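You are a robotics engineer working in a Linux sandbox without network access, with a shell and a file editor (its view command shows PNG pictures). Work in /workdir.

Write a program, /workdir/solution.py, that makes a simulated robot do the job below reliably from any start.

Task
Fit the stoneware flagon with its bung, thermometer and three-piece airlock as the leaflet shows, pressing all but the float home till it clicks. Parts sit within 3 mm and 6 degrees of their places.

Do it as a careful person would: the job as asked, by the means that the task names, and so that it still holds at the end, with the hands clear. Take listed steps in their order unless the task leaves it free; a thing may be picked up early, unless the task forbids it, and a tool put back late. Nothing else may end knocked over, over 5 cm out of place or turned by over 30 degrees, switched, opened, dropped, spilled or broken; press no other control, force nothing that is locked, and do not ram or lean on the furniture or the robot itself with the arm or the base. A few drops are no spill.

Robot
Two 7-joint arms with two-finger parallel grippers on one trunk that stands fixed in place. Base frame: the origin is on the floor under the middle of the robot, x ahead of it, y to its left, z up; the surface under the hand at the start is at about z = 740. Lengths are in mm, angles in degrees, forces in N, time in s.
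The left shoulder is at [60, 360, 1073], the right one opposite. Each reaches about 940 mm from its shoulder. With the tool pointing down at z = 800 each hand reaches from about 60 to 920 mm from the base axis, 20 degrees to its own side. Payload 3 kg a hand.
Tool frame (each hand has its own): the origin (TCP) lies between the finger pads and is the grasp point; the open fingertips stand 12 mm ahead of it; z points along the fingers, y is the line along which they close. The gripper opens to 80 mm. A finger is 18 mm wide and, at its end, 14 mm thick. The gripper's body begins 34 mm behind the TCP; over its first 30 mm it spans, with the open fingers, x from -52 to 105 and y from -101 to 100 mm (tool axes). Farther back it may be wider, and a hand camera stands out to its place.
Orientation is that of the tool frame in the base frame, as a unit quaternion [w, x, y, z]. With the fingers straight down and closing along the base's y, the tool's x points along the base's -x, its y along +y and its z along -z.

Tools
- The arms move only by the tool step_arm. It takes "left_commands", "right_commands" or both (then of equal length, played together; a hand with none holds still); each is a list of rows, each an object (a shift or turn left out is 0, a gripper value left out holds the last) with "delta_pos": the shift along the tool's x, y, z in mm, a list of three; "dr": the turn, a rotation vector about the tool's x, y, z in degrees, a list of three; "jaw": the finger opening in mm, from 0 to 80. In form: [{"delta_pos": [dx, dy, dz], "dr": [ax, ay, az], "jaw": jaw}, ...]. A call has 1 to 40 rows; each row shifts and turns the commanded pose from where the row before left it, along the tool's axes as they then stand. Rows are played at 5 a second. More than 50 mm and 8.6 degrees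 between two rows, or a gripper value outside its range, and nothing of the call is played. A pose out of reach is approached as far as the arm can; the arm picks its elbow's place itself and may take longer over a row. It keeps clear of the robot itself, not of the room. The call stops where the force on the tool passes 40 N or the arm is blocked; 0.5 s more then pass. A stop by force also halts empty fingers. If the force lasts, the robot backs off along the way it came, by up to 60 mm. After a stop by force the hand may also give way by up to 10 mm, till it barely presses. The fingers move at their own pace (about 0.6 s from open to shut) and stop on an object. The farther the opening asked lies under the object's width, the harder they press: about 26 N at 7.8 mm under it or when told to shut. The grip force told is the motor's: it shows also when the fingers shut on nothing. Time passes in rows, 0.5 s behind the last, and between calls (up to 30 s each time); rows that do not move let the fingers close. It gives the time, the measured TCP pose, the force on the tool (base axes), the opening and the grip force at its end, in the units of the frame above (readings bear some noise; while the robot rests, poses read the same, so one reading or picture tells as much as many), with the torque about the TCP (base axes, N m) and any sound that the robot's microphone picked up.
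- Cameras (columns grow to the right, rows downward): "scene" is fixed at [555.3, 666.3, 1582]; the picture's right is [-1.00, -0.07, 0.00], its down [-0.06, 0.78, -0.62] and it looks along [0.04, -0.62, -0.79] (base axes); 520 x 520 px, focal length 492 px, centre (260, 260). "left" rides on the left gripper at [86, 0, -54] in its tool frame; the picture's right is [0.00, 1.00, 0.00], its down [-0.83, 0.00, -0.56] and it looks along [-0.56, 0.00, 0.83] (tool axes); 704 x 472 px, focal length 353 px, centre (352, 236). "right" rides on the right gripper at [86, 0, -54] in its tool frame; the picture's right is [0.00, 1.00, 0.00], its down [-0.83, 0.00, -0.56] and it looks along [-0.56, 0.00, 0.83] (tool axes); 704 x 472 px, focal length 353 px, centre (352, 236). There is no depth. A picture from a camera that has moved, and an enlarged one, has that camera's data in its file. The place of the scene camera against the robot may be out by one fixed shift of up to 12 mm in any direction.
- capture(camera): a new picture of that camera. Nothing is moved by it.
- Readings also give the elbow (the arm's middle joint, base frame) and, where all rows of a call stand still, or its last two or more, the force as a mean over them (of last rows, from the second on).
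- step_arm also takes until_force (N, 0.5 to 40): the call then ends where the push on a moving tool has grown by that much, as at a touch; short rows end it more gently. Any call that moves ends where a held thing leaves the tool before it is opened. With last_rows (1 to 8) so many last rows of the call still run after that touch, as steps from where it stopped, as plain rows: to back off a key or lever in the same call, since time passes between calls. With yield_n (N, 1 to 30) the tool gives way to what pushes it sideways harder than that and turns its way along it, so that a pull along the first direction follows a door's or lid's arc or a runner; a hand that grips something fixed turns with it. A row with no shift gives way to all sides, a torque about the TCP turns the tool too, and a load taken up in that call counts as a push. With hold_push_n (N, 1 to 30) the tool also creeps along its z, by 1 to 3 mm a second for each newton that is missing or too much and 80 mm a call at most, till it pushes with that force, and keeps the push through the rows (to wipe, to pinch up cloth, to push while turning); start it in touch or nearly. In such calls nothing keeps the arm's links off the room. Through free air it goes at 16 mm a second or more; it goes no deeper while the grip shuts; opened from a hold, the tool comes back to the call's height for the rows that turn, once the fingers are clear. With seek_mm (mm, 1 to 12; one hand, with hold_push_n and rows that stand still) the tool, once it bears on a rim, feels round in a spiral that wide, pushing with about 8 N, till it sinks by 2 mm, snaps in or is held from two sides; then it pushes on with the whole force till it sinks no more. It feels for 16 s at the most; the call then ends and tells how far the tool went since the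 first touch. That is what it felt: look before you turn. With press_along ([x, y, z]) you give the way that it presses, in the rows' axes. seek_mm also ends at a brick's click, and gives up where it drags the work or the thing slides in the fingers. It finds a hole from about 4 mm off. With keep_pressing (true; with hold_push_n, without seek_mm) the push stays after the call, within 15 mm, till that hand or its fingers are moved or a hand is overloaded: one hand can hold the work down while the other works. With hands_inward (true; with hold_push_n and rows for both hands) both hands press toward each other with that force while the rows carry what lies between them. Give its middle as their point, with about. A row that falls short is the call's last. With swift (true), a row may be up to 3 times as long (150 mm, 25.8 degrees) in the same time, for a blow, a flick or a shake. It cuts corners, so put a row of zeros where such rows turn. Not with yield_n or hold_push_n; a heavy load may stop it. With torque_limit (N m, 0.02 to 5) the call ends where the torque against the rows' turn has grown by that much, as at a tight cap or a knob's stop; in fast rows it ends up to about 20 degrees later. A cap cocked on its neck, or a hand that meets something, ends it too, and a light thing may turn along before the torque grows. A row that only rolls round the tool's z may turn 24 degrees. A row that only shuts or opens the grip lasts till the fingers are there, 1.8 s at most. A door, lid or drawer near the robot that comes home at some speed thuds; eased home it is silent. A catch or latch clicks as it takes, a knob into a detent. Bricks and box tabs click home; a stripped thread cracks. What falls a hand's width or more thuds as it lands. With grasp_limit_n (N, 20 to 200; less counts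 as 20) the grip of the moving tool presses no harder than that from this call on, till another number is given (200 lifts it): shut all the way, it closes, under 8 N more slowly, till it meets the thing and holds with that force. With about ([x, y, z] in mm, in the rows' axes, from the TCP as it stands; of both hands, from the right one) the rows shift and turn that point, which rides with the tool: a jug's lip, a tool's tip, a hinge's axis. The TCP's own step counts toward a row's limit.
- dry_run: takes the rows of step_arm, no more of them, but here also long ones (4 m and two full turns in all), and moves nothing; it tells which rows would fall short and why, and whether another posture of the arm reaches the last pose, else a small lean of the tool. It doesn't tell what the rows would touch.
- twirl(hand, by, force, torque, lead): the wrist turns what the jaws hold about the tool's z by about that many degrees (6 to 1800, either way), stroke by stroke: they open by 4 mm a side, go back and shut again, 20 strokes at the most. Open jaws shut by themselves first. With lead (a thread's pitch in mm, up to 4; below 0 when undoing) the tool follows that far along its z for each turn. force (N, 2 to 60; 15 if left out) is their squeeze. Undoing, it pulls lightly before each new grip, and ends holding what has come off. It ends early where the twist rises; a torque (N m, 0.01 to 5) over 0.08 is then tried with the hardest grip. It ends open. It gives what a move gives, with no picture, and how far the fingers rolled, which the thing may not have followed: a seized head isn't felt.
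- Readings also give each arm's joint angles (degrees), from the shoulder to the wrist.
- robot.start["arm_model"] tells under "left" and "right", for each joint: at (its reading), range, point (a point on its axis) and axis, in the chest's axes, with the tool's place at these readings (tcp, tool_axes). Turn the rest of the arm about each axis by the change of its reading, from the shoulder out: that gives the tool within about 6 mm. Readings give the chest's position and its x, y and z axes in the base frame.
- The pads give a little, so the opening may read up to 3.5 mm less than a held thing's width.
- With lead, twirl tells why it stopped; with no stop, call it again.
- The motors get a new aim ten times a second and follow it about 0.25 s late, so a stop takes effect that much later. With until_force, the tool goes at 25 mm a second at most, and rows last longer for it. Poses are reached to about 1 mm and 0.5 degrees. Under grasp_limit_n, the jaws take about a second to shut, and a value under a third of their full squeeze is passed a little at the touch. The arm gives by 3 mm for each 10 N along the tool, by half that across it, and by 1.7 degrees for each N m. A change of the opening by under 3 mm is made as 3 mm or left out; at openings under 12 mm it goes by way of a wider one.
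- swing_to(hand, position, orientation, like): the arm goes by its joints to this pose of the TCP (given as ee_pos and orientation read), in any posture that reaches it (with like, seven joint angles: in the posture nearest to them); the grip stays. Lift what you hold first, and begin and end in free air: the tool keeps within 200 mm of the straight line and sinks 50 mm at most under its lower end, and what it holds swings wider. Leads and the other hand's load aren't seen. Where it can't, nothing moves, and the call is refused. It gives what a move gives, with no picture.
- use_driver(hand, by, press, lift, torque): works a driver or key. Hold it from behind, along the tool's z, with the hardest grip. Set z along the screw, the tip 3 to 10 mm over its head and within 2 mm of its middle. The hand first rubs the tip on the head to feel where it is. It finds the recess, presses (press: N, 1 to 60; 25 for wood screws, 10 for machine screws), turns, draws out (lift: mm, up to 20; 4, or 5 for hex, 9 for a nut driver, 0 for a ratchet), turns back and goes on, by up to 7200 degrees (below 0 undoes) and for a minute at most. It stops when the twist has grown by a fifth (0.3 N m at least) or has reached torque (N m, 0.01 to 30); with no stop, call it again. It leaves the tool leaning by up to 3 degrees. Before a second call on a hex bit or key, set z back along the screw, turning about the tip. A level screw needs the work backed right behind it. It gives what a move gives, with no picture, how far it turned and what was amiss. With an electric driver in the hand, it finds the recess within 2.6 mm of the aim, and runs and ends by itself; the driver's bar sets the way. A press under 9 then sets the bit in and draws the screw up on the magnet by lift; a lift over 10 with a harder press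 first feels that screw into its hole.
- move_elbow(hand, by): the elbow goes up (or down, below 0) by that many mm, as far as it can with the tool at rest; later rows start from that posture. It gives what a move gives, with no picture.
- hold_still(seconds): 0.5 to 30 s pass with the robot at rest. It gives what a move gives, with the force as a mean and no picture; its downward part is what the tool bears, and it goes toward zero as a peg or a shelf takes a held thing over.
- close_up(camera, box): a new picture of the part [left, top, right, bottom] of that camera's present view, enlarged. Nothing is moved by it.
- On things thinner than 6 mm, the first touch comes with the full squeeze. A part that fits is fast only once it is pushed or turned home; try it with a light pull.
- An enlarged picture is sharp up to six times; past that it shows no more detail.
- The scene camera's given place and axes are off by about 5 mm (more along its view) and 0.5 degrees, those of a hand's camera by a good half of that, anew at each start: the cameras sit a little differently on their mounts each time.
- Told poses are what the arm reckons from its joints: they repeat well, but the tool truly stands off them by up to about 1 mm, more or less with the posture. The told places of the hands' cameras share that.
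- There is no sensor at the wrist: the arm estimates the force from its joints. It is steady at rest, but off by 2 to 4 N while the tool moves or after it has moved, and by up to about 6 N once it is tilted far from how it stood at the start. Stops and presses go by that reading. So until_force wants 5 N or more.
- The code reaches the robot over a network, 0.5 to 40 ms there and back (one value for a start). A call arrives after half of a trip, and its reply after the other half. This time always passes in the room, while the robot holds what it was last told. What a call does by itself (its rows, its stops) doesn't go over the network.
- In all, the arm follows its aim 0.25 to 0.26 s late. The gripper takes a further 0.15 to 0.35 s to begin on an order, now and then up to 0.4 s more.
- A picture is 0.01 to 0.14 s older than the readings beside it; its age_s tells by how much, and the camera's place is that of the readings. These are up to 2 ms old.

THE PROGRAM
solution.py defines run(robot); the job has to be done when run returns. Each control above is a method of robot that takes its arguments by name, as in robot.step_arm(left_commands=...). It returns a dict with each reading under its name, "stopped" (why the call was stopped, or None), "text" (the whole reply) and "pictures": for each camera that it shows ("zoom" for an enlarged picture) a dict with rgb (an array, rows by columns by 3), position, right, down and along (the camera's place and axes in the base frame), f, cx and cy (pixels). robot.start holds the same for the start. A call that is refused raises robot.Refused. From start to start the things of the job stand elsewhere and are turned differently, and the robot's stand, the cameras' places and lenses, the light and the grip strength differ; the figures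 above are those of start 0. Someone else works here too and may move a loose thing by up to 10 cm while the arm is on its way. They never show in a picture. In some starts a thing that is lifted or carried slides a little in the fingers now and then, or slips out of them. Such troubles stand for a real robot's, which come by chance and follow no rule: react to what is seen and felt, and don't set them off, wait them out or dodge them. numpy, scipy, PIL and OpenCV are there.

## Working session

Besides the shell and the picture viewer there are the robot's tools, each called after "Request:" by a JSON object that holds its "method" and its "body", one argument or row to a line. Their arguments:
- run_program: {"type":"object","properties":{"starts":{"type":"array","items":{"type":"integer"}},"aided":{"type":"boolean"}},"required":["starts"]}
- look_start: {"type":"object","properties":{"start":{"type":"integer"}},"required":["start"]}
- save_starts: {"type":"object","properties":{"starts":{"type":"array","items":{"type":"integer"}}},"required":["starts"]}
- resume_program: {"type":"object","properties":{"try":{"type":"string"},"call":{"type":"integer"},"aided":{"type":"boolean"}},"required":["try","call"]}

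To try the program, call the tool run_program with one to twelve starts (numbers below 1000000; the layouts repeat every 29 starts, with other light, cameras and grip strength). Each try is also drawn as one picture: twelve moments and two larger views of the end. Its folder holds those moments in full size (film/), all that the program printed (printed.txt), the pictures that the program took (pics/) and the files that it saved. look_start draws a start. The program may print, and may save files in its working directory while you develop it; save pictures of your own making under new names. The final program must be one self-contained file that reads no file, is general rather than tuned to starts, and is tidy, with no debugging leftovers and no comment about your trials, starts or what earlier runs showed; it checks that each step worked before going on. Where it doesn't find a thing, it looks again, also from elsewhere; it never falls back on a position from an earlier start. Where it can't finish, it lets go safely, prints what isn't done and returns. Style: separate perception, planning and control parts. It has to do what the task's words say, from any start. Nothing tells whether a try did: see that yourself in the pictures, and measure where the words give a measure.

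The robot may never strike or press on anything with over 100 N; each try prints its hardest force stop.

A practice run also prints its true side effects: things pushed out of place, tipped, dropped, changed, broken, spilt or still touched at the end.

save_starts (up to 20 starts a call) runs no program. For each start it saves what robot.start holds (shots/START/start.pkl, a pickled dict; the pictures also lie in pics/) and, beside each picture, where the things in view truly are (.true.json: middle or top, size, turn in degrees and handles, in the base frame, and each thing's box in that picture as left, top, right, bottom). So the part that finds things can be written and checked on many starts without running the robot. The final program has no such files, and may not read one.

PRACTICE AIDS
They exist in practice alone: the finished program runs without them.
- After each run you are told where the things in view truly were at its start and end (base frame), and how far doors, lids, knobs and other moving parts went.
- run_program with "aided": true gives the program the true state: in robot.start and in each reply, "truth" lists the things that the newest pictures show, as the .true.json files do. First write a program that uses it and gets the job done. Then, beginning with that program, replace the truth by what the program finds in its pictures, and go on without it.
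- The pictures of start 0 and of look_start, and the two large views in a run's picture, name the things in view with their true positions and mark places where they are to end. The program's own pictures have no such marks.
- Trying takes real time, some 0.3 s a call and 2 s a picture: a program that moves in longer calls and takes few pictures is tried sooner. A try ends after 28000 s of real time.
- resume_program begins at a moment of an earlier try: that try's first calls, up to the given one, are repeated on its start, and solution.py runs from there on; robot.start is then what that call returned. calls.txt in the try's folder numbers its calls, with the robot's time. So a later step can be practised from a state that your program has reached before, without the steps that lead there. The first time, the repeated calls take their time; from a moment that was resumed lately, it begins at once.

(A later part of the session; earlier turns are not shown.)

```bash
cd /workdir && cat src/60_control.py
```

```text
# ======================================================================================
# Control
# ======================================================================================

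MAX_PUSH = 34.0
LEAD_IN = 3.0   # a tip that is this deep has found its hole
CATCH = 7.0     # the catch is met no earlier than this above the seat
TRIES = 16      # for each step of the leaflet
ROUNDS = 4      # of all the viewpoints, before a lost thing is given up
UP = np.eye(5)[2]
OTHER = {"left": "right", "right": "left"}
PARKING = {hand: np.array([380, SIDE[hand] * 470, 1100, 0, 0], float) for hand in HANDS}
VIEWPOINTS = [(hand, np.array([x, SIDE[hand] * y, 1100, SIDE[hand] * yaw, tilt], float))
              for x, y, yaw, tilt in ((430, 220, 0, 0), (640, 330, -70, 10), (420, 200, 0, 35),
                                      (700, 100, -20, 10), (620, 420, 40, 15), (740, 250, -150, 15))
              for hand in HANDS]
EASY_POSTURE = [-19, -40, 0, 150, 0, 70, -19]   # joint angles at the parking station
# Where the tip feels for a hole that it missed: along the camera's view, and across it.
FEELS = ((0, 0), (0, 0), (1.6, 0), (-1.6, 0), (0, 1.6), (0, -1.6), (3.2, 0), (-3.2, 0))


class Arms:
    """Moves the hands, and notices when a move is stopped or a part is lost."""

    def __init__(self, link, scene, planner):
        self.link, self.scene, self.planner = link, scene, planner

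    def play(self, hand, rows, **limits):
        """Play rows; gives why they were stopped, if they were."""
        stopped = None
        while rows and not stopped:
            stopped = self.link.call("step_arm", **{f"{hand}_commands": rows[:40]}, **limits)["stopped"]
            rows = rows[40:]
        if hand in self.scene.grips:
            name = self.scene.grips[hand][0]
            if self.link.opening(hand) < 2.0:
                del self.scene.grips[hand]
                raise Setback(f"the {name} slipped out of the fingers")
        return stopped

    def set_jaws(self, hand, opening):
        self.play(hand, [{"jaw": float(np.clip(opening, 0, 80))}, {}, {}])

    def move(self, hand, goal, **limits):
        """Go straight to a station, easing in and out; gives why the move was stopped, if it was."""
        start = self.planner.station(hand)
        way, swing = np.linalg.norm((goal - start)[:3]), np.linalg.norm((goal - start)[3:])
        if way < 2.5 and swing < 1:
            return None
        share = np.linspace(0, 1, 2 + int(max(way / (22 if hand in self.scene.grips else 30), swing / 5.2)))[1:]
        poses = [station_pose(start + (goal - start) * part) for part in share ** 2 * (3 - 2 * share)]
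        return self.play(hand, rows_through(self.link.tool(hand), [station_pose(start)] + poses), **limits)

    def go(self, hand, goal):
        """Go to a station by a way that is clear of the things."""
        route = self.planner.route(hand, self.planner.station(hand), goal, self.scene.grips.get(hand))
        if route is None:
            raise Setback("there is no free way")
        self.follow(hand, route)

    def follow(self, hand, route):
        """Go through the stations, and to the last one gently."""
        for station in route:
            stopped = self.move(hand, station, **({"until_force": 12} if station is route[-1] else {}))
            if stopped or np.abs(self.planner.station(hand) - station).max() > 10:
                raise Setback(f"the {hand} hand did not arrive ({stopped})")

    def shift(self, hand, shift, step=5.0, **limits):
        """Move by a short way in the base frame, without turning."""
        count = 1 + int(np.linalg.norm(shift) / step)
        row = {"delta_pos": (np.asarray(shift) @ self.link.tool(hand)[:3, :3] / count).tolist()}
        return self.play(hand, [row] * count, **limits)

    def bring(self, hand, in_tool, point, **limits):
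        """Shift a point of the tool frame to a point of the base frame."""
        return self.shift(hand, point - carry(self.link.tool(hand), in_tool), **limits)

    def set_upright(self, hand, hold, point):
        """Stand the held part upright, with its tip at the point."""
        tool = self.link.tool(hand)
        axis = (tool @ hold)[:3, 2]
        swing = unit(np.cross(axis, Z)) * angle(axis, Z)
        tip = carry(tool, hold[:3, 3])
        poses = [nudged(tool, tip, change) for change in
                 between(np.zeros(6), np.append(point - tip, swing), 2 + int(angle(axis, Z) / 3))]
        self.play(hand, rows_through(tool, poses))

    def feel_in(self, hand):
        """Bear down lightly and feel round till the held part sinks onto its seat."""
        self.play(hand, [{}] * 3, hold_push_n=8, seek_mm=4, press_along=(-self.link.tool(hand)[2, :3]).tolist())

    def press(self, hand, most):
        """Push down in small steps, by so much at most, till it clicks or is hard; ease off and give the force."""
        start, pushed, hardest = self.link.tool(hand)[2, 3], 0.0, 0.0
        while not self.link.clicks and hardest < MAX_PUSH and start - self.link.tool(hand)[2, 3] < most and pushed < 45:
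            self.shift(hand, -1.2 * Z)
            pushed, hardest = pushed + 1.2, max(hardest, self.link.force(hand)[2])
        self.shift(hand, Z * (pushed - (start - self.link.tool(hand)[2, 3]) + 1.5), step=3.0)
        return hardest

    def raise_elbow(self, hand):
        """Take the posture that the planner reckons with."""
        for _ in range(4):
            before = self.link.reading[f"{hand}_elbow"][2]
            if self.link.call("move_elbow", hand=hand, by=150)[f"{hand}_elbow"][2] < before + 6:
                break

    def park(self, hand):
        if np.abs(self.planner.station(hand) - PARKING[hand]).max() < 10:
            return
        try:
            self.go(hand, PARKING[hand])
        except Setback:
            if self.link.tool(hand)[2, 3] < self.scene.top() + 70:
                raise
            self.link.call("swing_to", hand=hand, position=PARKING[hand][:3].tolist(), orientation=[0, 0, 1, 0],
                           like=EASY_POSTURE)
        if abs(self.link.joints(hand)[2]) > 18:
            self.raise_elbow(hand)


class Job:
    """The steps of the leaflet, each checked before the next."""

    def __init__(self, robot):
        self.link, self.scene = Link(robot), Scene()
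        self.eyes, self.planner = Eyes(self.link, self.scene), Planner(self.link, self.scene)
        self.arms = Arms(self.link, self.scene, self.planner)
        self.calibrated = set()
        self.viewed = Counter()     # how often the present step has used each viewpoint
        self.grip_uses = 0          # how often the held part has been brought to its seat with the present grip

    # -- finding

    def calibrate(self, hand):
        views = {}
        for opening in (20, 80):
            self.arms.set_jaws(hand, opening)
            views.update(self.eyes.finger_views(hand))
        if self.eyes.calibrate(hand, views):
            self.calibrated.add(hand)

    def survey(self, names):
        """Look from one viewpoint after another, the fresh ones first, till these things are found."""
        for index in sorted(range(len(VIEWPOINTS)), key=self.viewed.__getitem__):
            if len(self.calibrated) == 2 and all(name in self.scene.poses for name in names):
                return
            hand, station = VIEWPOINTS[index]
            self.viewed[index] += 1
            self.arms.park(OTHER[hand])
            if hand not in self.scene.grips and self.planner.in_reach(hand, [(station, None)]):
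                self.arms.go(hand, station)
                if hand not in self.calibrated:
                    self.calibrate(hand)
                self.eyes.take_stock(hand)
        if not all(name in self.scene.poses for name in names):
            raise Setback("not found: " + ", ".join(name for name in names if name not in self.scene.poses))

    def visit(self, option):
        """Bring a hand to the station from which it looks at its work, with the other one out of the way."""
        self.arms.park(OTHER[option.hand])
        self.arms.go(option.hand, option.look)
        if abs(self.link.joints(option.hand)[0]) > 110:     # the shoulder has wound itself up
            self.arms.park(option.hand)
            self.arms.go(option.hand, option.look)
        self.arms.raise_elbow(option.hand)

    def track(self, hand, name):
        """Measure a thing closely from here; gives how far it is from where it was believed to be."""
        before = self.scene.poses[name]
        if not self.eyes.track(hand, name):
            raise Setback(f"the {name} is not where it was")
        after = self.scene.poses[name]
        return np.linalg.norm(after[:3, 3] - before[:3, 3]) + angle(after[:3, 2], before[:3, 2])

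    # -- picking up and putting down

    def sweep(self, name):
        """Push a part slowly over the table, to where there is room to take it."""
        option = self.planner.sweep(name)
        if option is None:
            self.scene.forget(name)
            raise Setback(f"the {name} is out of reach")
        self.planner.tried.append(option)
        self.visit(option)
        if self.track(option.hand, name) > 8:
            raise Setback(f"the {name} has moved")
        self.arms.set_jaws(option.hand, 0)
        self.arms.go(option.hand, option.station)
        self.arms.shift(option.hand, option.push[:3], step=2.0, until_force=8)
        self.scene.poses.pop(name)
        self.arms.shift(option.hand, 60 * Z, step=15.0)

    def aim(self, name, pick):
        """Look at the part from where the hand is, and give the station at which to grip it."""
        if not self.eyes.confirm(pick.hand, name, leeway=0.15):
            self.scene.forget(name)
            raise Setback(f"the {name} is no longer under the fingers")
        station = self.planner.grasp(name, *pick.station[3:], pick.short)
        if np.abs(station - self.planner.station(pick.hand))[[0, 1, 3]].max() > 9:
            raise Setback(f"the {name} has moved")
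        return station

    def pick_up(self, name, pick):
        hand = pick.hand
        self.planner.tried.append(pick)
        self.visit(pick)
        self.arms.set_jaws(hand, GRIP_WIDTHS[name] + 20)
        if self.track(hand, name) > 15:
            raise Setback(f"the {name} has moved")
        station = self.planner.grasp(name, *pick.station[3:], pick.short)
        if self.planner.gaps(hand, [station], hand_balls([self.link.opening(hand)])).min() < 0:
            raise Setback(f"something is in the way of the {name}")
        self.arms.go(hand, at_height(station, body(name, self.scene.poses[name])[:, 2].max() + 28))
        self.arms.follow(hand, [self.aim(name, pick) + 3 * UP])
        self.arms.bring(hand, np.zeros(3), self.aim(name, pick)[:3], until_force=8)
        self.scene.handled.add(name)
        self.arms.set_jaws(hand, 0)
        hold = inverse(self.link.tool(hand)) @ self.scene.poses.pop(name)
        if self.link.opening(hand) < 0.7 * GRIP_WIDTHS[name]:
            raise Setback(f"the fingers missed the {name}")
        self.scene.grips[hand] = name, centred(hold)
        self.link.clicks = self.grip_uses = 0
        self.arms.shift(hand, Z * (45 if name == "thermometer" else 30), step=12.0)
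        if self.planner.placements(hand, *self.scene.grips[hand]):
            self.check_hold(hand)

    def check_hold(self, hand):
        if not self.eyes.measure_hold(hand):
            raise Setback(f"the {self.scene.grips[hand][0]} can't be made out in the fingers")
        return self.scene.grips[hand][1]

    def let_go(self, hand):
        name = self.scene.grips.pop(hand)[0]
        self.arms.set_jaws(hand, GRIP_WIDTHS[name] + 10)

    def set_down(self, hand):
        name, place = self.scene.grips[hand][0], self.planner.set_down_held(hand)
        if place is None:
            raise Setback(f"there is no room to put the {name} down")
        self.arms.park(OTHER[hand])
        self.arms.go(hand, place.station + 25 * UP)
        lowest = max(place.station[2] - 10, lowest_height(place.station, hand_balls([GRIP_WIDTHS[name] + 10])))
        self.arms.bring(hand, np.zeros(3), at_height(place.station, lowest)[:3], step=2.5, until_force=6)
        self.let_go(hand)
        self.arms.shift(hand, 120 * Z, step=15.0)
        self.arms.set_jaws(hand, 80)
        self.eyes.take_stock(hand)

    # -- fitting

    def sunk(self, hand):
        """How far the tip of the held part is below the entrance of its seat."""
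        name, hold = self.scene.grips[hand]
        return self.scene.entrance(name)[2] - carry(self.link.tool(hand), hold[:3, 3])[2]

    def check_upright(self, hand):
        name, hold = self.scene.grips[hand]
        if angle((self.link.tool(hand) @ hold)[:3, 2], Z) > 15:
            raise Setback(f"the {name} has swung in the fingers")

    def enter(self, hand, name, short):
        """Lead the held part into its seat till it is so far short of home or meets the catch; False if it won't."""
        depth = FITTINGS[name].depth - short
        for along, across in FEELS[:2] if FITTINGS[name].snug else FEELS:
            tip = self.check_hold(hand)[:3, 3]
            self.check_upright(hand)
            closing = self.link.tool(hand)[:3, 1]
            entrance = self.scene.entrance(name) + along * np.cross(closing, Z) + across * closing
            self.arms.set_upright(hand, self.scene.grips[hand][1], entrance + 12 * Z)
            for height in (7, 2.5):
                self.arms.bring(hand, tip, entrance + height * Z)
            self.arms.bring(hand, tip, entrance - depth * Z, step=2.5, until_force=6)
            if self.sunk(hand) < LEAD_IN and FITTINGS[name].snug:
                self.arms.feel_in(hand)
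            elif LEAD_IN < self.sunk(hand) < depth - CATCH:
                self.arms.bring(hand, tip, entrance - depth * Z, step=2.5, until_force=12)
            if self.sunk(hand) > max(LEAD_IN, depth - CATCH):
                if FITTINGS[name].clicks:
                    self.eyes.measure_hold(hand)
                    self.check_upright(hand)
                if self.sunk(hand) > max(LEAD_IN, depth - CATCH) - 2:
                    return True
            self.arms.shift(hand, Z * (self.sunk(hand) + 12))
        return False

    def insert(self, hand):
        """Fit the part that the hand holds, and press it home as far as the grip allows."""
        name = self.scene.grips[hand][0]
        for _ in range(4):
            self.survey(["flagon"])
            place = self.planner.place_held(hand)
            if place is None:
                return self.set_down(hand)
            self.visit(place)
            moved, hold = self.track(hand, "flagon"), self.check_hold(hand)
            if moved < 8 and np.abs(hold - place.hold)[:3, 3].max() + abs(upright_tilt(hold) - place.station[4]) < 5:
                break
        self.planner.tried.append(place)
        self.arms.go(hand, station_at(self.scene.entrance(name) + 20 * Z, hold[:3, 3], place.station[3],
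                                      upright_tilt(hold)))
        seen = -35 < place.station[4] < STEEP and self.eyes.confirm(hand, "flagon")
        if not seen and self.scene.is_gone(self.eyes.wide(hand), "flagon"):
            self.scene.forget("flagon")
            raise Setback("the flagon has moved")
        if not self.enter(hand, name, place.short):
            raise Setback(f"the {name} does not go in")
        if FITTINGS[name].clicks and place.short == 0:
            if self.arms.press(hand, max(FITTINGS[name].depth - self.sunk(hand), 0) + 5) < 7 and not self.link.clicks:
                self.scene.forget("flagon")
                raise Setback(f"there is no seat under the {name}")
        self.let_go(hand)
        self.inspect(name, place)

    def tamp(self, name):
        """Press a part that stands in its seat home with the fingertips."""
        opening = 18 if name == "cup" else 0
        place = self.planner.tamp(name, opening)
        if place is None:
            raise Setback(f"the top of the {name} is out of reach")
        hand, tip, seat = place.hand, place.hold[:3, 3], self.scene.seat(name)[:3, 3]
        self.visit(place)
        if self.track(hand, "flagon") > 8:
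            raise Setback("the flagon has moved")
        self.arms.set_jaws(hand, opening)
        self.arms.go(hand, station_at(seat + Z * (self.scene.off_seat(name)[1] + 12), tip, *place.station[3:]))
        self.arms.bring(hand, tip, seat, step=2.5, until_force=6)
        self.arms.press(hand, carry(self.link.tool(hand), tip)[2] - seat[2] + 4)
        self.inspect(name, place)

    def inspect(self, name, place):
        """Step back from a part that has been fitted, and look at it."""
        self.scene.place(name, self.scene.seat(name))
        self.scene.forget(name)
        self.arms.shift(place.hand, 40 * Z, step=10.0)
        self.visit(place)
        self.arms.set_jaws(place.hand, 80)
        if not self.eyes.find_at_seat(place.hand, name):
            raise Setback(f"the {name} is not in its seat")
        self.accept(name)

    def accept(self, name):
        """A part counts as home if it has clicked and is seen to stand true."""
        beside, above, lean = self.scene.off_seat(name)
        if beside < 8 and abs(above) < 4 and lean < 6 and (self.link.clicks or not FITTINGS[name].clicks):
            self.scene.fitted.append(name)
            self.scene.turn_holes(self.scene.poses["bung"][:3, 0])
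        return name in self.scene.fitted

    def attempt(self, name):
        """One try at a step of the leaflet, from whatever state the last one left."""
        if not self.scene.holder(name):
            self.survey(["flagon", name])
            if self.accept(name):
                return None
            self.rest_hands()
            beside, above, lean = self.scene.off_seat(name)
            if FITTINGS[name].clicks and beside < 6 and above > -5 and lean < 12:
                return self.tamp(name)
            if name == "bung":
                self.scene.turn_holes(self.planner.hole_line_for_cup())
            pick = self.planner.pick(name)
            if pick is None:
                return self.sweep(name)
            self.pick_up(name, pick)
        self.grip_uses += 1
        if self.grip_uses > 2:      # the fault may lie with the grip, so the part is taken afresh
            return self.set_down(self.scene.holder(name))
        return self.insert(self.scene.holder(name))

    def rest_hands(self):
        for hand in HANDS:
            self.arms.park(hand)
            if self.link.opening(hand) < 75:
                self.arms.set_jaws(hand, 80)

    def fit(self, name):
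        self.planner.tried.clear()
        self.viewed.clear()
        self.link.clicks = 0
        for _ in range(TRIES):
            try:
                self.attempt(name)
            except Setback as setback:
                print(f"{name}: {setback}")
            if name in self.scene.fitted or self.viewed.total() >= ROUNDS * len(VIEWPOINTS):
                break
        return name in self.scene.fitted

    def finish(self):
        """Put down whatever is held, and take both hands away."""
        for hand in HANDS:
            try:
                if hand in self.scene.grips:
                    self.set_down(hand)
                self.arms.park(hand)
            except Setback as setback:
                print(setback)

    def run(self):
        for hand in HANDS:
            self.arms.move(hand, PARKING[hand])
        try:
            self.survey(list(LOOKS))
        except Setback as setback:
            print(setback)
        done = list(itertools.takewhile(self.fit, PARTS))
        self.finish()
        print("All parts are fitted." if len(done) == len(PARTS) else "Not fitted: " + ", ".join(PARTS[len(done):]))


def run(robot):
    Job(robot).run()
```

```bash
cd /workdir && cat src/40_scene.py src/45_eyes.py
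```

```text
def finger_solids(tool, opening):
    return [(piece, tool @ make_pose(rotation=turn(Z, side)) @ make_pose(Y * opening / 2))
            for piece in FINGER for side in (0, 180)]


def finger_edges(opening):
    """The sharp edges of the two pads as the hand's camera sees them, in the tool frame."""
    runs = []
    for side in (-1, 1):
        for start, end, outward, colour in (((8.75, 9.4, -4), (8.75, 9.4, 7), side * Y, "pad"),
                                            ((8.75, 14.25, -4), (8.75, 14.25, 7), side * Y, "white"),
                                            ((8.75, 2.5, 9.65), (8.75, 8, 9.65), Z, "pad"),
                                            ((-8.75, 3, -5.45), (-8.75, 7, -5.45), -X, "pad")):
            ends = (np.array([start, end]) + Y * opening / 2) * [1, side, 1]
            runs.append(straight_run(*ends, outward, colour, 0.35))
    return joined(runs)


def resting_pose(name, lean, yaw, floor=TABLE_Z):
    """A thing that bears on a level floor, with its mark above the origin."""
    rotation = turn(Z, yaw) @ turn(Y, lean)
    position = -rotation @ LOOKS[name].mark
    position[2] = floor - (SHAPES[name].hull() @ rotation[2]).min()
    if name == "thermometer" and lean == 0:
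        position[2] += 4        # it stands in a blind hole of the block
    return make_pose(position, rotation)


def lean_of(pose):
    return angle(pose[:3, 2], Z)


def body(name, pose):
    return carry(pose, SHAPES[name].hull())


def at_rest(name, pose):
    """Whether a thing lies or stands on the table by itself."""
    lean = min(LOOKS[name].rests, key=lambda lean: abs(lean - lean_of(pose)))
    return abs(lean - lean_of(pose)) < 7 and abs(body(name, pose)[:, 2].min() - TABLE_Z) < 7


def middle(name, pose):
    return carry(pose, SHAPES[name].centre)


class Scene:
    """What is known of the table top: the poses of the things, and the walls behind and beside it."""

    WAYS = np.array([heading(degrees) for degrees in range(-85, 275, 5)])
    WALLS = slice(0, 21)    # the ways in which a wall may stand at the table's edge

    def __init__(self):
        self.poses = {}     # of the things that no hand holds
        self.lost = {}      # where things that are being searched for were last seen
        self.grips = {}     # hand: (part, its pose in the tool frame)
        self.fitted = []    # the parts that are home
        self.handled = set()    # the parts that have been gripped; they may since have fallen anywhere
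        self.hole_line = X  # from the fitted bung's big hole to its small one
        self.table_extents = np.full(len(self.WAYS), -np.inf)

    def solids(self, but=()):
        return [(SHAPES[name], pose) for name, pose in self.poses.items() if name not in but]

    def obstacles(self, but=()):
        return [(SHAPES[name], pose) for name, pose in {**self.lost, **self.poses}.items() if name not in but]

    def holder(self, name):
        return next((hand for hand, grip in self.grips.items() if grip[0] == name), None)

    def missing(self):
        return [name for name in LOOKS if name not in self.poses and name not in self.fitted and not self.holder(name)]

    def group(self, name):
        """The things that move with this one."""
        return [name] + (self.fitted if name == "flagon" else [])

    def assembly(self):
        return Stack([(SHAPES[name], inverse(self.poses["flagon"]) @ self.poses[name]) for name in self.fitted])

    def forget(self, name):
        self.lost.update({member: self.poses.pop(member) for member in self.group(name) if member in self.poses})

    def place(self, name, pose):
        if name == "flagon":
            pose = make_pose([*pose[:2, 3], TABLE_Z], axes_along(Z, self.hole_line))
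        for member in self.group(name):
            self.poses[member] = pose if member == name else self.seat(member)
            self.lost.pop(member, None)

    def turn_holes(self, hole_line):
        self.hole_line = hole_line
        self.place("flagon", self.poses["flagon"])

    def off_seat(self, name):
        """How far a part stands beside its seat and above it, and how far it leans."""
        pose = self.poses[name]
        offset = middle(name, pose) - middle(name, self.seat(name))
        return float(np.hypot(*offset[:2])), float(offset[2]), lean_of(pose)

    def seat(self, name):
        fitting = FITTINGS[name]
        return self.poses[fitting.host] @ make_pose(fitting.seat)

    def entrance(self, name):
        return carry(self.seat(name), Z * FITTINGS[name].depth)

    def top(self):
        """The height of the tallest thing but the leaflet."""
        return max([TABLE_Z + SHAPES["flagon"].length]
                   + [carry(pose, shape.hull())[:, 2].max() for shape, pose in self.obstacles()
                      if shape is not SHAPES["leaflet"]])

    def floor_under(self, point):
        """The height of the table, or of the block, under a hand's fingers at this point."""
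        top = TABLE_Z + SHAPES["block"].corners[:, 1].max()
        on_block = "block" in self.poses and point[2] > top and SHAPES["block"].distance(
            into(self.poses["block"], [*point[:2], top])) < 15
        return top if on_block else TABLE_Z

    def edge_gap(self, points, ways=slice(None)):
        """How far within the table's edges the points lie."""
        return (self.table_extents[ways] - points @ self.WAYS[ways].T).min(-1)

    def gap_to_things(self, points, but):
        """For each point, its distance from the nearest thing."""
        return np.min([shape.distance(into(pose, points)) for shape, pose in self.obstacles(but)]
                      + [np.full(len(points), np.inf)], axis=0)

    def widen_table(self, view):
        """The table reaches at least as far as the picture shows its top."""
        green = cv2.erode((view.colour_map("table") > 0.5).astype(np.uint8), np.ones((5, 5)))
        count, labels = cv2.connectedComponents(green)
        if count > 1:
            rows, columns = np.nonzero(labels == 1 + np.bincount(labels[labels > 0] - 1).argmax())
            points = view.on_level(np.stack([columns, rows], axis=1)[::7], TABLE_Z)
            self.table_extents = np.fmax(self.table_extents, np.fmax.reduce(points @ self.WAYS.T))

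    def marked_spots(self, view, name, height, propped):
        """Clusters of places at this height where the picture shows the thing's colour and nothing known."""
        looks = LOOKS[name]
        grid = np.stack(np.meshgrid(np.arange(150, 1200, looks.grain), np.arange(-850, 850, looks.grain),
                                    [height], indexing="ij"), axis=-1)[:, :, 0]
        pixels = view.project(grid)
        marked = view.in_frame(pixels)
        columns, rows = np.round(pixels[marked]).astype(int).T
        marked[marked] = cv2.dilate(view.colour_map(looks.colour), np.ones((3, 3)))[rows, columns] > 0.5
        marked[marked] = self.edge_gap(grid[marked]) > 0
        if propped:
            marked[marked] = self.gap_to_things(grid[marked], [name, "leaflet"]) < SHAPES[name].length + 10
        marked[marked] = ~hidden(view.eye, grid[marked], self.solids(but=self.group(name)) + view.screens, 2.0)
        count, labels = cv2.connectedComponents(cv2.dilate(marked.astype(np.uint8), np.ones((3, 3))))
        clusters = sorted((grid[marked & (labels == label)] for label in range(1, count)), key=len, reverse=True)
        return [cluster[::1 + len(cluster) // 700] for cluster in clusters[:4 if propped else 8]]

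    def stances(self, name, propped):
        """The leans and floor heights at which a thing is searched for: at rest, or borne by other things."""
        if not propped:
            return [(lean, TABLE_Z) for lean in LOOKS[name].rests]
        stances = list(itertools.product(range(0, 181, 15), (TABLE_Z, TABLE_Z + 30)))
        if FITTINGS[name].host in self.poses:
            stances += itertools.product((0, 15, 30, 45, 90, 180), [self.entrance(name)[2] - 8])
        return stances

    def candidates(self, view, name, propped):
        """Poses at which the picture may show the thing, best first, each with its score."""
        shape, looks, found = SHAPES[name], LOOKS[name], []
        others = self.solids(but=[name]) + view.screens
        for lean, floor in self.stances(name, propped):
            yaws = [0] if isinstance(shape, Lathe) and lean % 180 == 0 else range(0, 360, 12 if propped else 8)
            poses = [resting_pose(name, lean, yaw, floor) for yaw in yaws]
            for spots in self.marked_spots(view, name, carry(poses[0], looks.mark)[2], propped):
                centre = spots.mean(axis=0)
                tried = [shifted(pose, centre * [1, 1, 0]) for pose in poses]
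                scores = np.array([match_scores(view, shape, pose, spots - centre, looks.grain, others)
                                   for pose in tried])
                k, spot = np.unravel_index(scores.argmax(), scores.shape)
                found.append((scores[k, spot], shifted(tried[k], spots[spot] - centre)))
        return sorted(found, key=lambda pair: -pair[0])

    def is_plausible(self, view, name, fit):
        """Whether enough of a thing shows to trust its fit, and something bears it."""
        if name not in PARTS:
            return fit.share > LOOKS[name].good
        points = body(name, fit.pose)
        good = LOOKS[name].good if at_rest(name, fit.pose) else 0.58
        gap = self.gap_to_things(np.vstack([points, (points + points.mean(axis=0)) / 2]), [name]).min()
        borne = at_rest(name, fit.pose) or (gap < 15 and points[:, 2].min() > TABLE_Z - 10)
        shown = share_in_view(view, SHAPES[name], fit.pose, self.solids(but=[name]))
        return borne and shown > 0.55 and fit.share * min(1, shown + 0.1) > good

    def is_gone(self, view, name):
        """Whether the picture shows the thing's place well, but not the thing."""
        shape, pose, others = SHAPES[name], self.poses[name], self.solids(but=[name])
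        if share_in_view(view, shape, pose, others) < 0.5:
            return False
        shifts = LOOKS[name].grain * np.array([0 * X, X, -X, Y, -Y])
        return match_scores(view, shape, pose, shifts, LOOKS[name].grain, others + view.screens).max() < 0.15


def better(fit, other):
    """The first fit, unless the other one is clearly better."""
    return other if support(other) > support(fit) + 0.05 * other.count else fit


def bore_shade(view, pose, radius):
    """How much darker than its rim the picture shows the far side of a bore in a part's lower end."""
    radial = np.array([heading(bearing(into(pose, view.eye)) + degrees) for degrees in range(70, 291, 10)])
    rings = carry(pose, [(radius + 0.7) * radial + 0.7 * Z, (radius - 0.7) * radial + 1.5 * Z])
    rim, bore = view.colours_at(view.project(rings), 0.15 * view.pixels_per_mm(pose[:3, 3])).mean(-1) + 10
    return np.median(np.log(rim / bore))


def end_for_end(name, pose):
    return pose @ make_pose(2 * BARREL_MIDDLES[name] * Z, turn(X, 180))


def right_way_round(view, name, fit, fit_from, others):
    """Turn the fit of the float or the cap end for end if its near end shows that it is the wrong way round."""
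    if name not in BORES:
        return fit
    eye, length = into(fit.pose, view.eye), SHAPES[name].length
    side_on = max(-eye[2], eye[2] - length) < 0.18 * np.linalg.norm(eye)
    if side_on or hidden(view.eye, carry(fit.pose, [Z * length * (eye[2] > 0)]), others, 2.0)[0]:
        return fit
    turned = fit_from(end_for_end(name, fit.pose))
    if eye[2] < 0:
        return turned if bore_shade(view, fit.pose, BORES[name]) < 0.1 else fit
    return turned if bore_shade(view, turned.pose, BORES[name]) > 0.14 else fit


def fit_loose(view, name, guess, others, propped=False):
    """Fit a thing that no hand holds: at a known height if it rests on the table, else free to all sides."""
    lean = 3.0 if name == "thermometer" or abs(guess[2, 2]) < 0.9 else 0.05
    doubt = (15,) * 6 if propped else (8, 8, 0.05 + lean / 3, lean, lean, 10)

    def fit_from(pose):
        return fit_shape(view, SHAPES[name], pose, doubt, others, (2 if propped else 1.5) * LOOKS[name].grain)

    fit = fit_from(guess)
    if name == "cup":   # only its thin stem tells its ends apart
        return max(fit, fit_from(end_for_end(name, fit.pose)), key=support)
    return right_way_round(view, name, fit, fit_from, others)


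def within_pads(name, pose, pad):
    """Whether a part's axis passes near enough to the middle of the pads for them to hold it."""
    local = into(pose, pad)
    return np.linalg.norm(local - Z * np.clip(local[..., 2:], 0, SHAPES[name].length), axis=-1) < 13


def fit_held(view, name, tool, expected, others):
    """Fit a part between the pads, where it may have slid and swung about the line of the grip."""
    shape, closing, pad = SHAPES[name], tool[:3, 1], carry(tool, Z * PAD_Z)
    slides = np.arange(-24, 25, 2.0)
    shifts = np.array([[x, 0, z] for x in slides for z in slides]) @ tool[:3, :3].T
    guesses = []
    for swing in range(-84, 85, 6):
        pose = nudged(expected, pad, np.append(np.zeros(3), swing * closing))
        scores = match_scores(view, shape, pose, shifts, 1.5, others + view.screens, not shape.spin_period)
        scores = scores * within_pads(name, pose, pad - shifts)
        guesses.append((scores.max(), shifted(pose, shifts[scores.argmax()])))
    guesses.sort(key=lambda pair: -pair[0])

    def fit_from(pose):
        return fit_shape(view, shape, pose, (0.5, 4, 4, 8, 1.5, 8), others, 3.0, axes_along(pose[:3, 2], closing))

    steady, fits = fit_from(expected), [fit_from(pose) for _, pose in guesses[:6]]
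    slid = max((fit for fit in fits if within_pads(name, fit.pose, pad)), key=support, default=steady)
    fit = better(steady, slid) if slid.share > 0.6 or steady.share < HELD_SHARE else steady
    return right_way_round(view, name, fit, fit_from, others)


def camera_pose(picture):
    return make_pose(picture["position"], np.transpose([picture["right"], picture["down"], picture["along"]]))


class Eyes:
    """Takes pictures with the hand cameras and keeps the scene up to date from them."""

    def __init__(self, link, scene):
        self.link, self.scene = link, scene
        pictures = link.reading["pictures"]
        self.mounts = {hand: inverse(link.tool(hand)) @ camera_pose(pictures[hand]) for hand in HANDS}
        self.lenses = {hand: pictures[hand] for hand in HANDS}
        self.gains = {hand: table_gains(pictures[hand]["rgb"]) for hand in HANDS}
        self.corrections = {hand: np.eye(4) for hand in HANDS}
        for hand in HANDS:
            scene.widen_table(self._view(hand, pictures[hand]))

    def _view(self, hand, picture, pose=None):
        tool = self.link.tool(hand)
        screens = finger_solids(tool, self.link.opening(hand))
        if hand in self.scene.grips:
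            name, hold = self.scene.grips[hand]
            screens.append((SHAPES[name], tool @ hold))
        pose = camera_pose(picture) if pose is None else pose
        return View(picture, pose @ self.corrections[hand], self.gains[hand], screens, hand)

    def wide(self, hand):
        view = self._view(hand, self.link.call("capture", camera=hand)["pictures"][hand])
        self.scene.widen_table(view)
        return view

    def zoom(self, hand, points, margin):
        """An enlarged picture of these points and so many mm around them."""
        whole = self._view(hand, self.lenses[hand], self.link.tool(hand) @ self.mounts[hand])
        pixels, border = whole.project(points), margin * whole.pixels_per_mm(points.mean(axis=0))
        low, high = np.clip([pixels.min(axis=0) - border, pixels.max(axis=0) + border], 0, whole.size)
        half = whole.size * np.clip(((high - low) / whole.size).max(), 1 / 6, 1) / 2
        centre = np.clip((low + high) / 2, half, whole.size - half)
        box = np.concatenate([centre - half, centre + half]).tolist()
        return self._view(hand, self.link.call("close_up", camera=hand, box=box)["pictures"]["zoom"])

    def zoom_on(self, hand, name, pose, margin=10):
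        return self.zoom(hand, body(name, pose), margin)

    def finger_views(self, hand):
        """A picture of each pad, with the opening at which it was taken."""
        opening = self.link.opening(hand)
        pads = np.split(carry(self.link.tool(hand), finger_edges(opening).points), 2)
        return {self.zoom(hand, pad, 8): opening for pad in pads}

    def calibrate(self, hand, finger_views):
        """Learn from the look of the fingers how the camera truly sits on the hand."""
        tool, camera = self.link.tool(hand), next(iter(finger_views)).pose
        seen, share, _ = fit_pose(finger_views, lambda view, pose: placed(finger_edges(finger_views[view]), pose),
                                  tool, camera[:3, 3], (3, 3, 3, 0.15, 0.15, 0.15), (7, 5, 3, 2, 1, 0.5, 0.3))
        if share > 0.6:
            self.corrections[hand] = inverse(camera) @ tool @ inverse(seen) @ camera
        return share > 0.6

    def confirm(self, hand, name, leeway=0.0):
        """Measure a thing closely where it is believed to be; False if it isn't there."""
        guess, others = self.scene.poses[name], self.scene.solids(but=[name])
        if name == "flagon" and self.scene.fitted:
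            return self.confirm_assembly(hand)
        fit = fit_loose(self.zoom_on(hand, name, guess), name, guess, others, not at_rest(name, guess))
        found = fit.share > LOOKS[name].good - leeway
        if found:
            self.scene.place(name, fit.pose)
        return found

    def confirm_assembly(self, hand):
        """Measure the flagon's place and turn by the parts that stand in it."""
        stack, guess = self.scene.assembly(), self.scene.poses["flagon"]
        points = carry(guess, stack.hull())
        view = self.zoom(hand, points[points[:, 2] > TABLE_Z + SHAPES["flagon"].length - 1], 8)
        fit = fit_shape(view, stack, guess, (8, 8, 0.05, 0.05, 0.05, 10), self.scene.solids(but=self.scene.fitted), 5.0)
        found = fit.share > 0.45 and fit.count > 60
        if found:
            self.scene.hole_line = fit.pose[:3, 0]
            self.scene.place("flagon", fit.pose)
        return found

    def search(self, view, name, propped=False):
        """Look for a thing all over a picture just taken, and at the likely places more closely."""
        others = self.scene.solids(but=[name])
        guesses = [pose for score, pose in self.scene.candidates(view, name, propped)[:12] if score > 0.35]
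        for _ in range(3):
            if not guesses:
                break
            close = self.zoom_on(view.hand, name, guesses[0], margin=25)
            here = [np.linalg.norm(view.project(middle(name, pose)) - view.project(middle(name, guesses[0])))
                    < (SHAPES[name].size + 15) * view.pixels_per_mm(middle(name, pose)) for pose in guesses]
            fits = [fit_loose(close, name, guess, others, propped) for guess in itertools.compress(guesses, here)]
            fits = [fit for fit in fits if self.scene.is_plausible(view, name, fit)]
            if fits:
                self.scene.place(name, max(fits, key=lambda fit: fit.share).pose)
                return True
            guesses = [guess for guess, near in zip(guesses, here) if not near]
        return False

    def find(self, view, name):
        """Look for a thing on the table, and for a part that may have fallen also in its seat and on other things."""
        if self.search(view, name):
            return True
        return name in self.scene.handled and (self.find_at_seat(view.hand, name) or self.search(view, name, True))

    def take_stock(self, hand):
        """Forget the things that are no longer where they were, and search for all that are missing."""
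        view = self.wide(hand)
        for name in LOOKS:
            if name in self.scene.poses and name not in self.scene.fitted and self.scene.is_gone(view, name):
                self.scene.forget(name)
        for name in self.scene.missing():
            self.find(view, name)
        return view

    def track(self, hand, name):
        """Take stock, and measure one thing closely wherever in the view it now is; False if it isn't found."""
        view = self.take_stock(hand)
        if name not in self.scene.poses:
            return False
        if not self.confirm(hand, name):
            self.scene.forget(name)
            if not (self.find(view, name) and self.confirm(hand, name)):
                self.scene.forget(name)
        return name in self.scene.poses

    def measure_hold(self, hand):
        """Measure how the part lies in the fingers; False if it can't be made out."""
        name, hold = self.scene.grips.pop(hand)
        tool = self.link.tool(hand)
        view = self.zoom_on(hand, name, tool @ hold, margin=16)
        if name == "bung":
            view.unsquash(tool, self.link.opening(hand), 2 * SHAPES[name].radius)
        fit = fit_held(view, name, tool, tool @ hold, self.scene.solids())
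        self.scene.grips[hand] = name, inverse(tool) @ fit.pose if fit.share > HELD_SHARE else hold
        return fit.share > HELD_SHARE

    def find_at_seat(self, hand, name):
        """Look for a part upright in its seat, home or not; False if it isn't there."""
        fitting = FITTINGS[name]
        if fitting.host not in self.scene.poses or (fitting.host in PARTS and fitting.host not in self.scene.fitted):
            return False
        seat, others = self.scene.seat(name), self.scene.solids(but=[name])
        view = self.zoom_on(hand, name, shifted(seat, Z * 4), margin=12)
        heights, doubt, good = np.arange(0, fitting.depth, 4.0), (1.5, 1.5, 1.5, 2, 2, 10), 0.5
        if not fitting.clicks:      # it falls all the way, and only its top shows then
            heights, doubt, good = [0], (1.5, 1.5, 0.1, 0.1, 0.1, 10), 0.38
        fits = [fit_shape(view, SHAPES[name], shifted(seat, Z * height), doubt, others, 3.0) for height in heights]
        fit = max(fits, key=lambda fit: fit.share - 0.008 * abs(fit.pose[2, 3] - seat[2, 3]))
        found = fit.share > good and fit.count > 25
        if found:
            self.scene.place(name, fit.pose)
        return found
```

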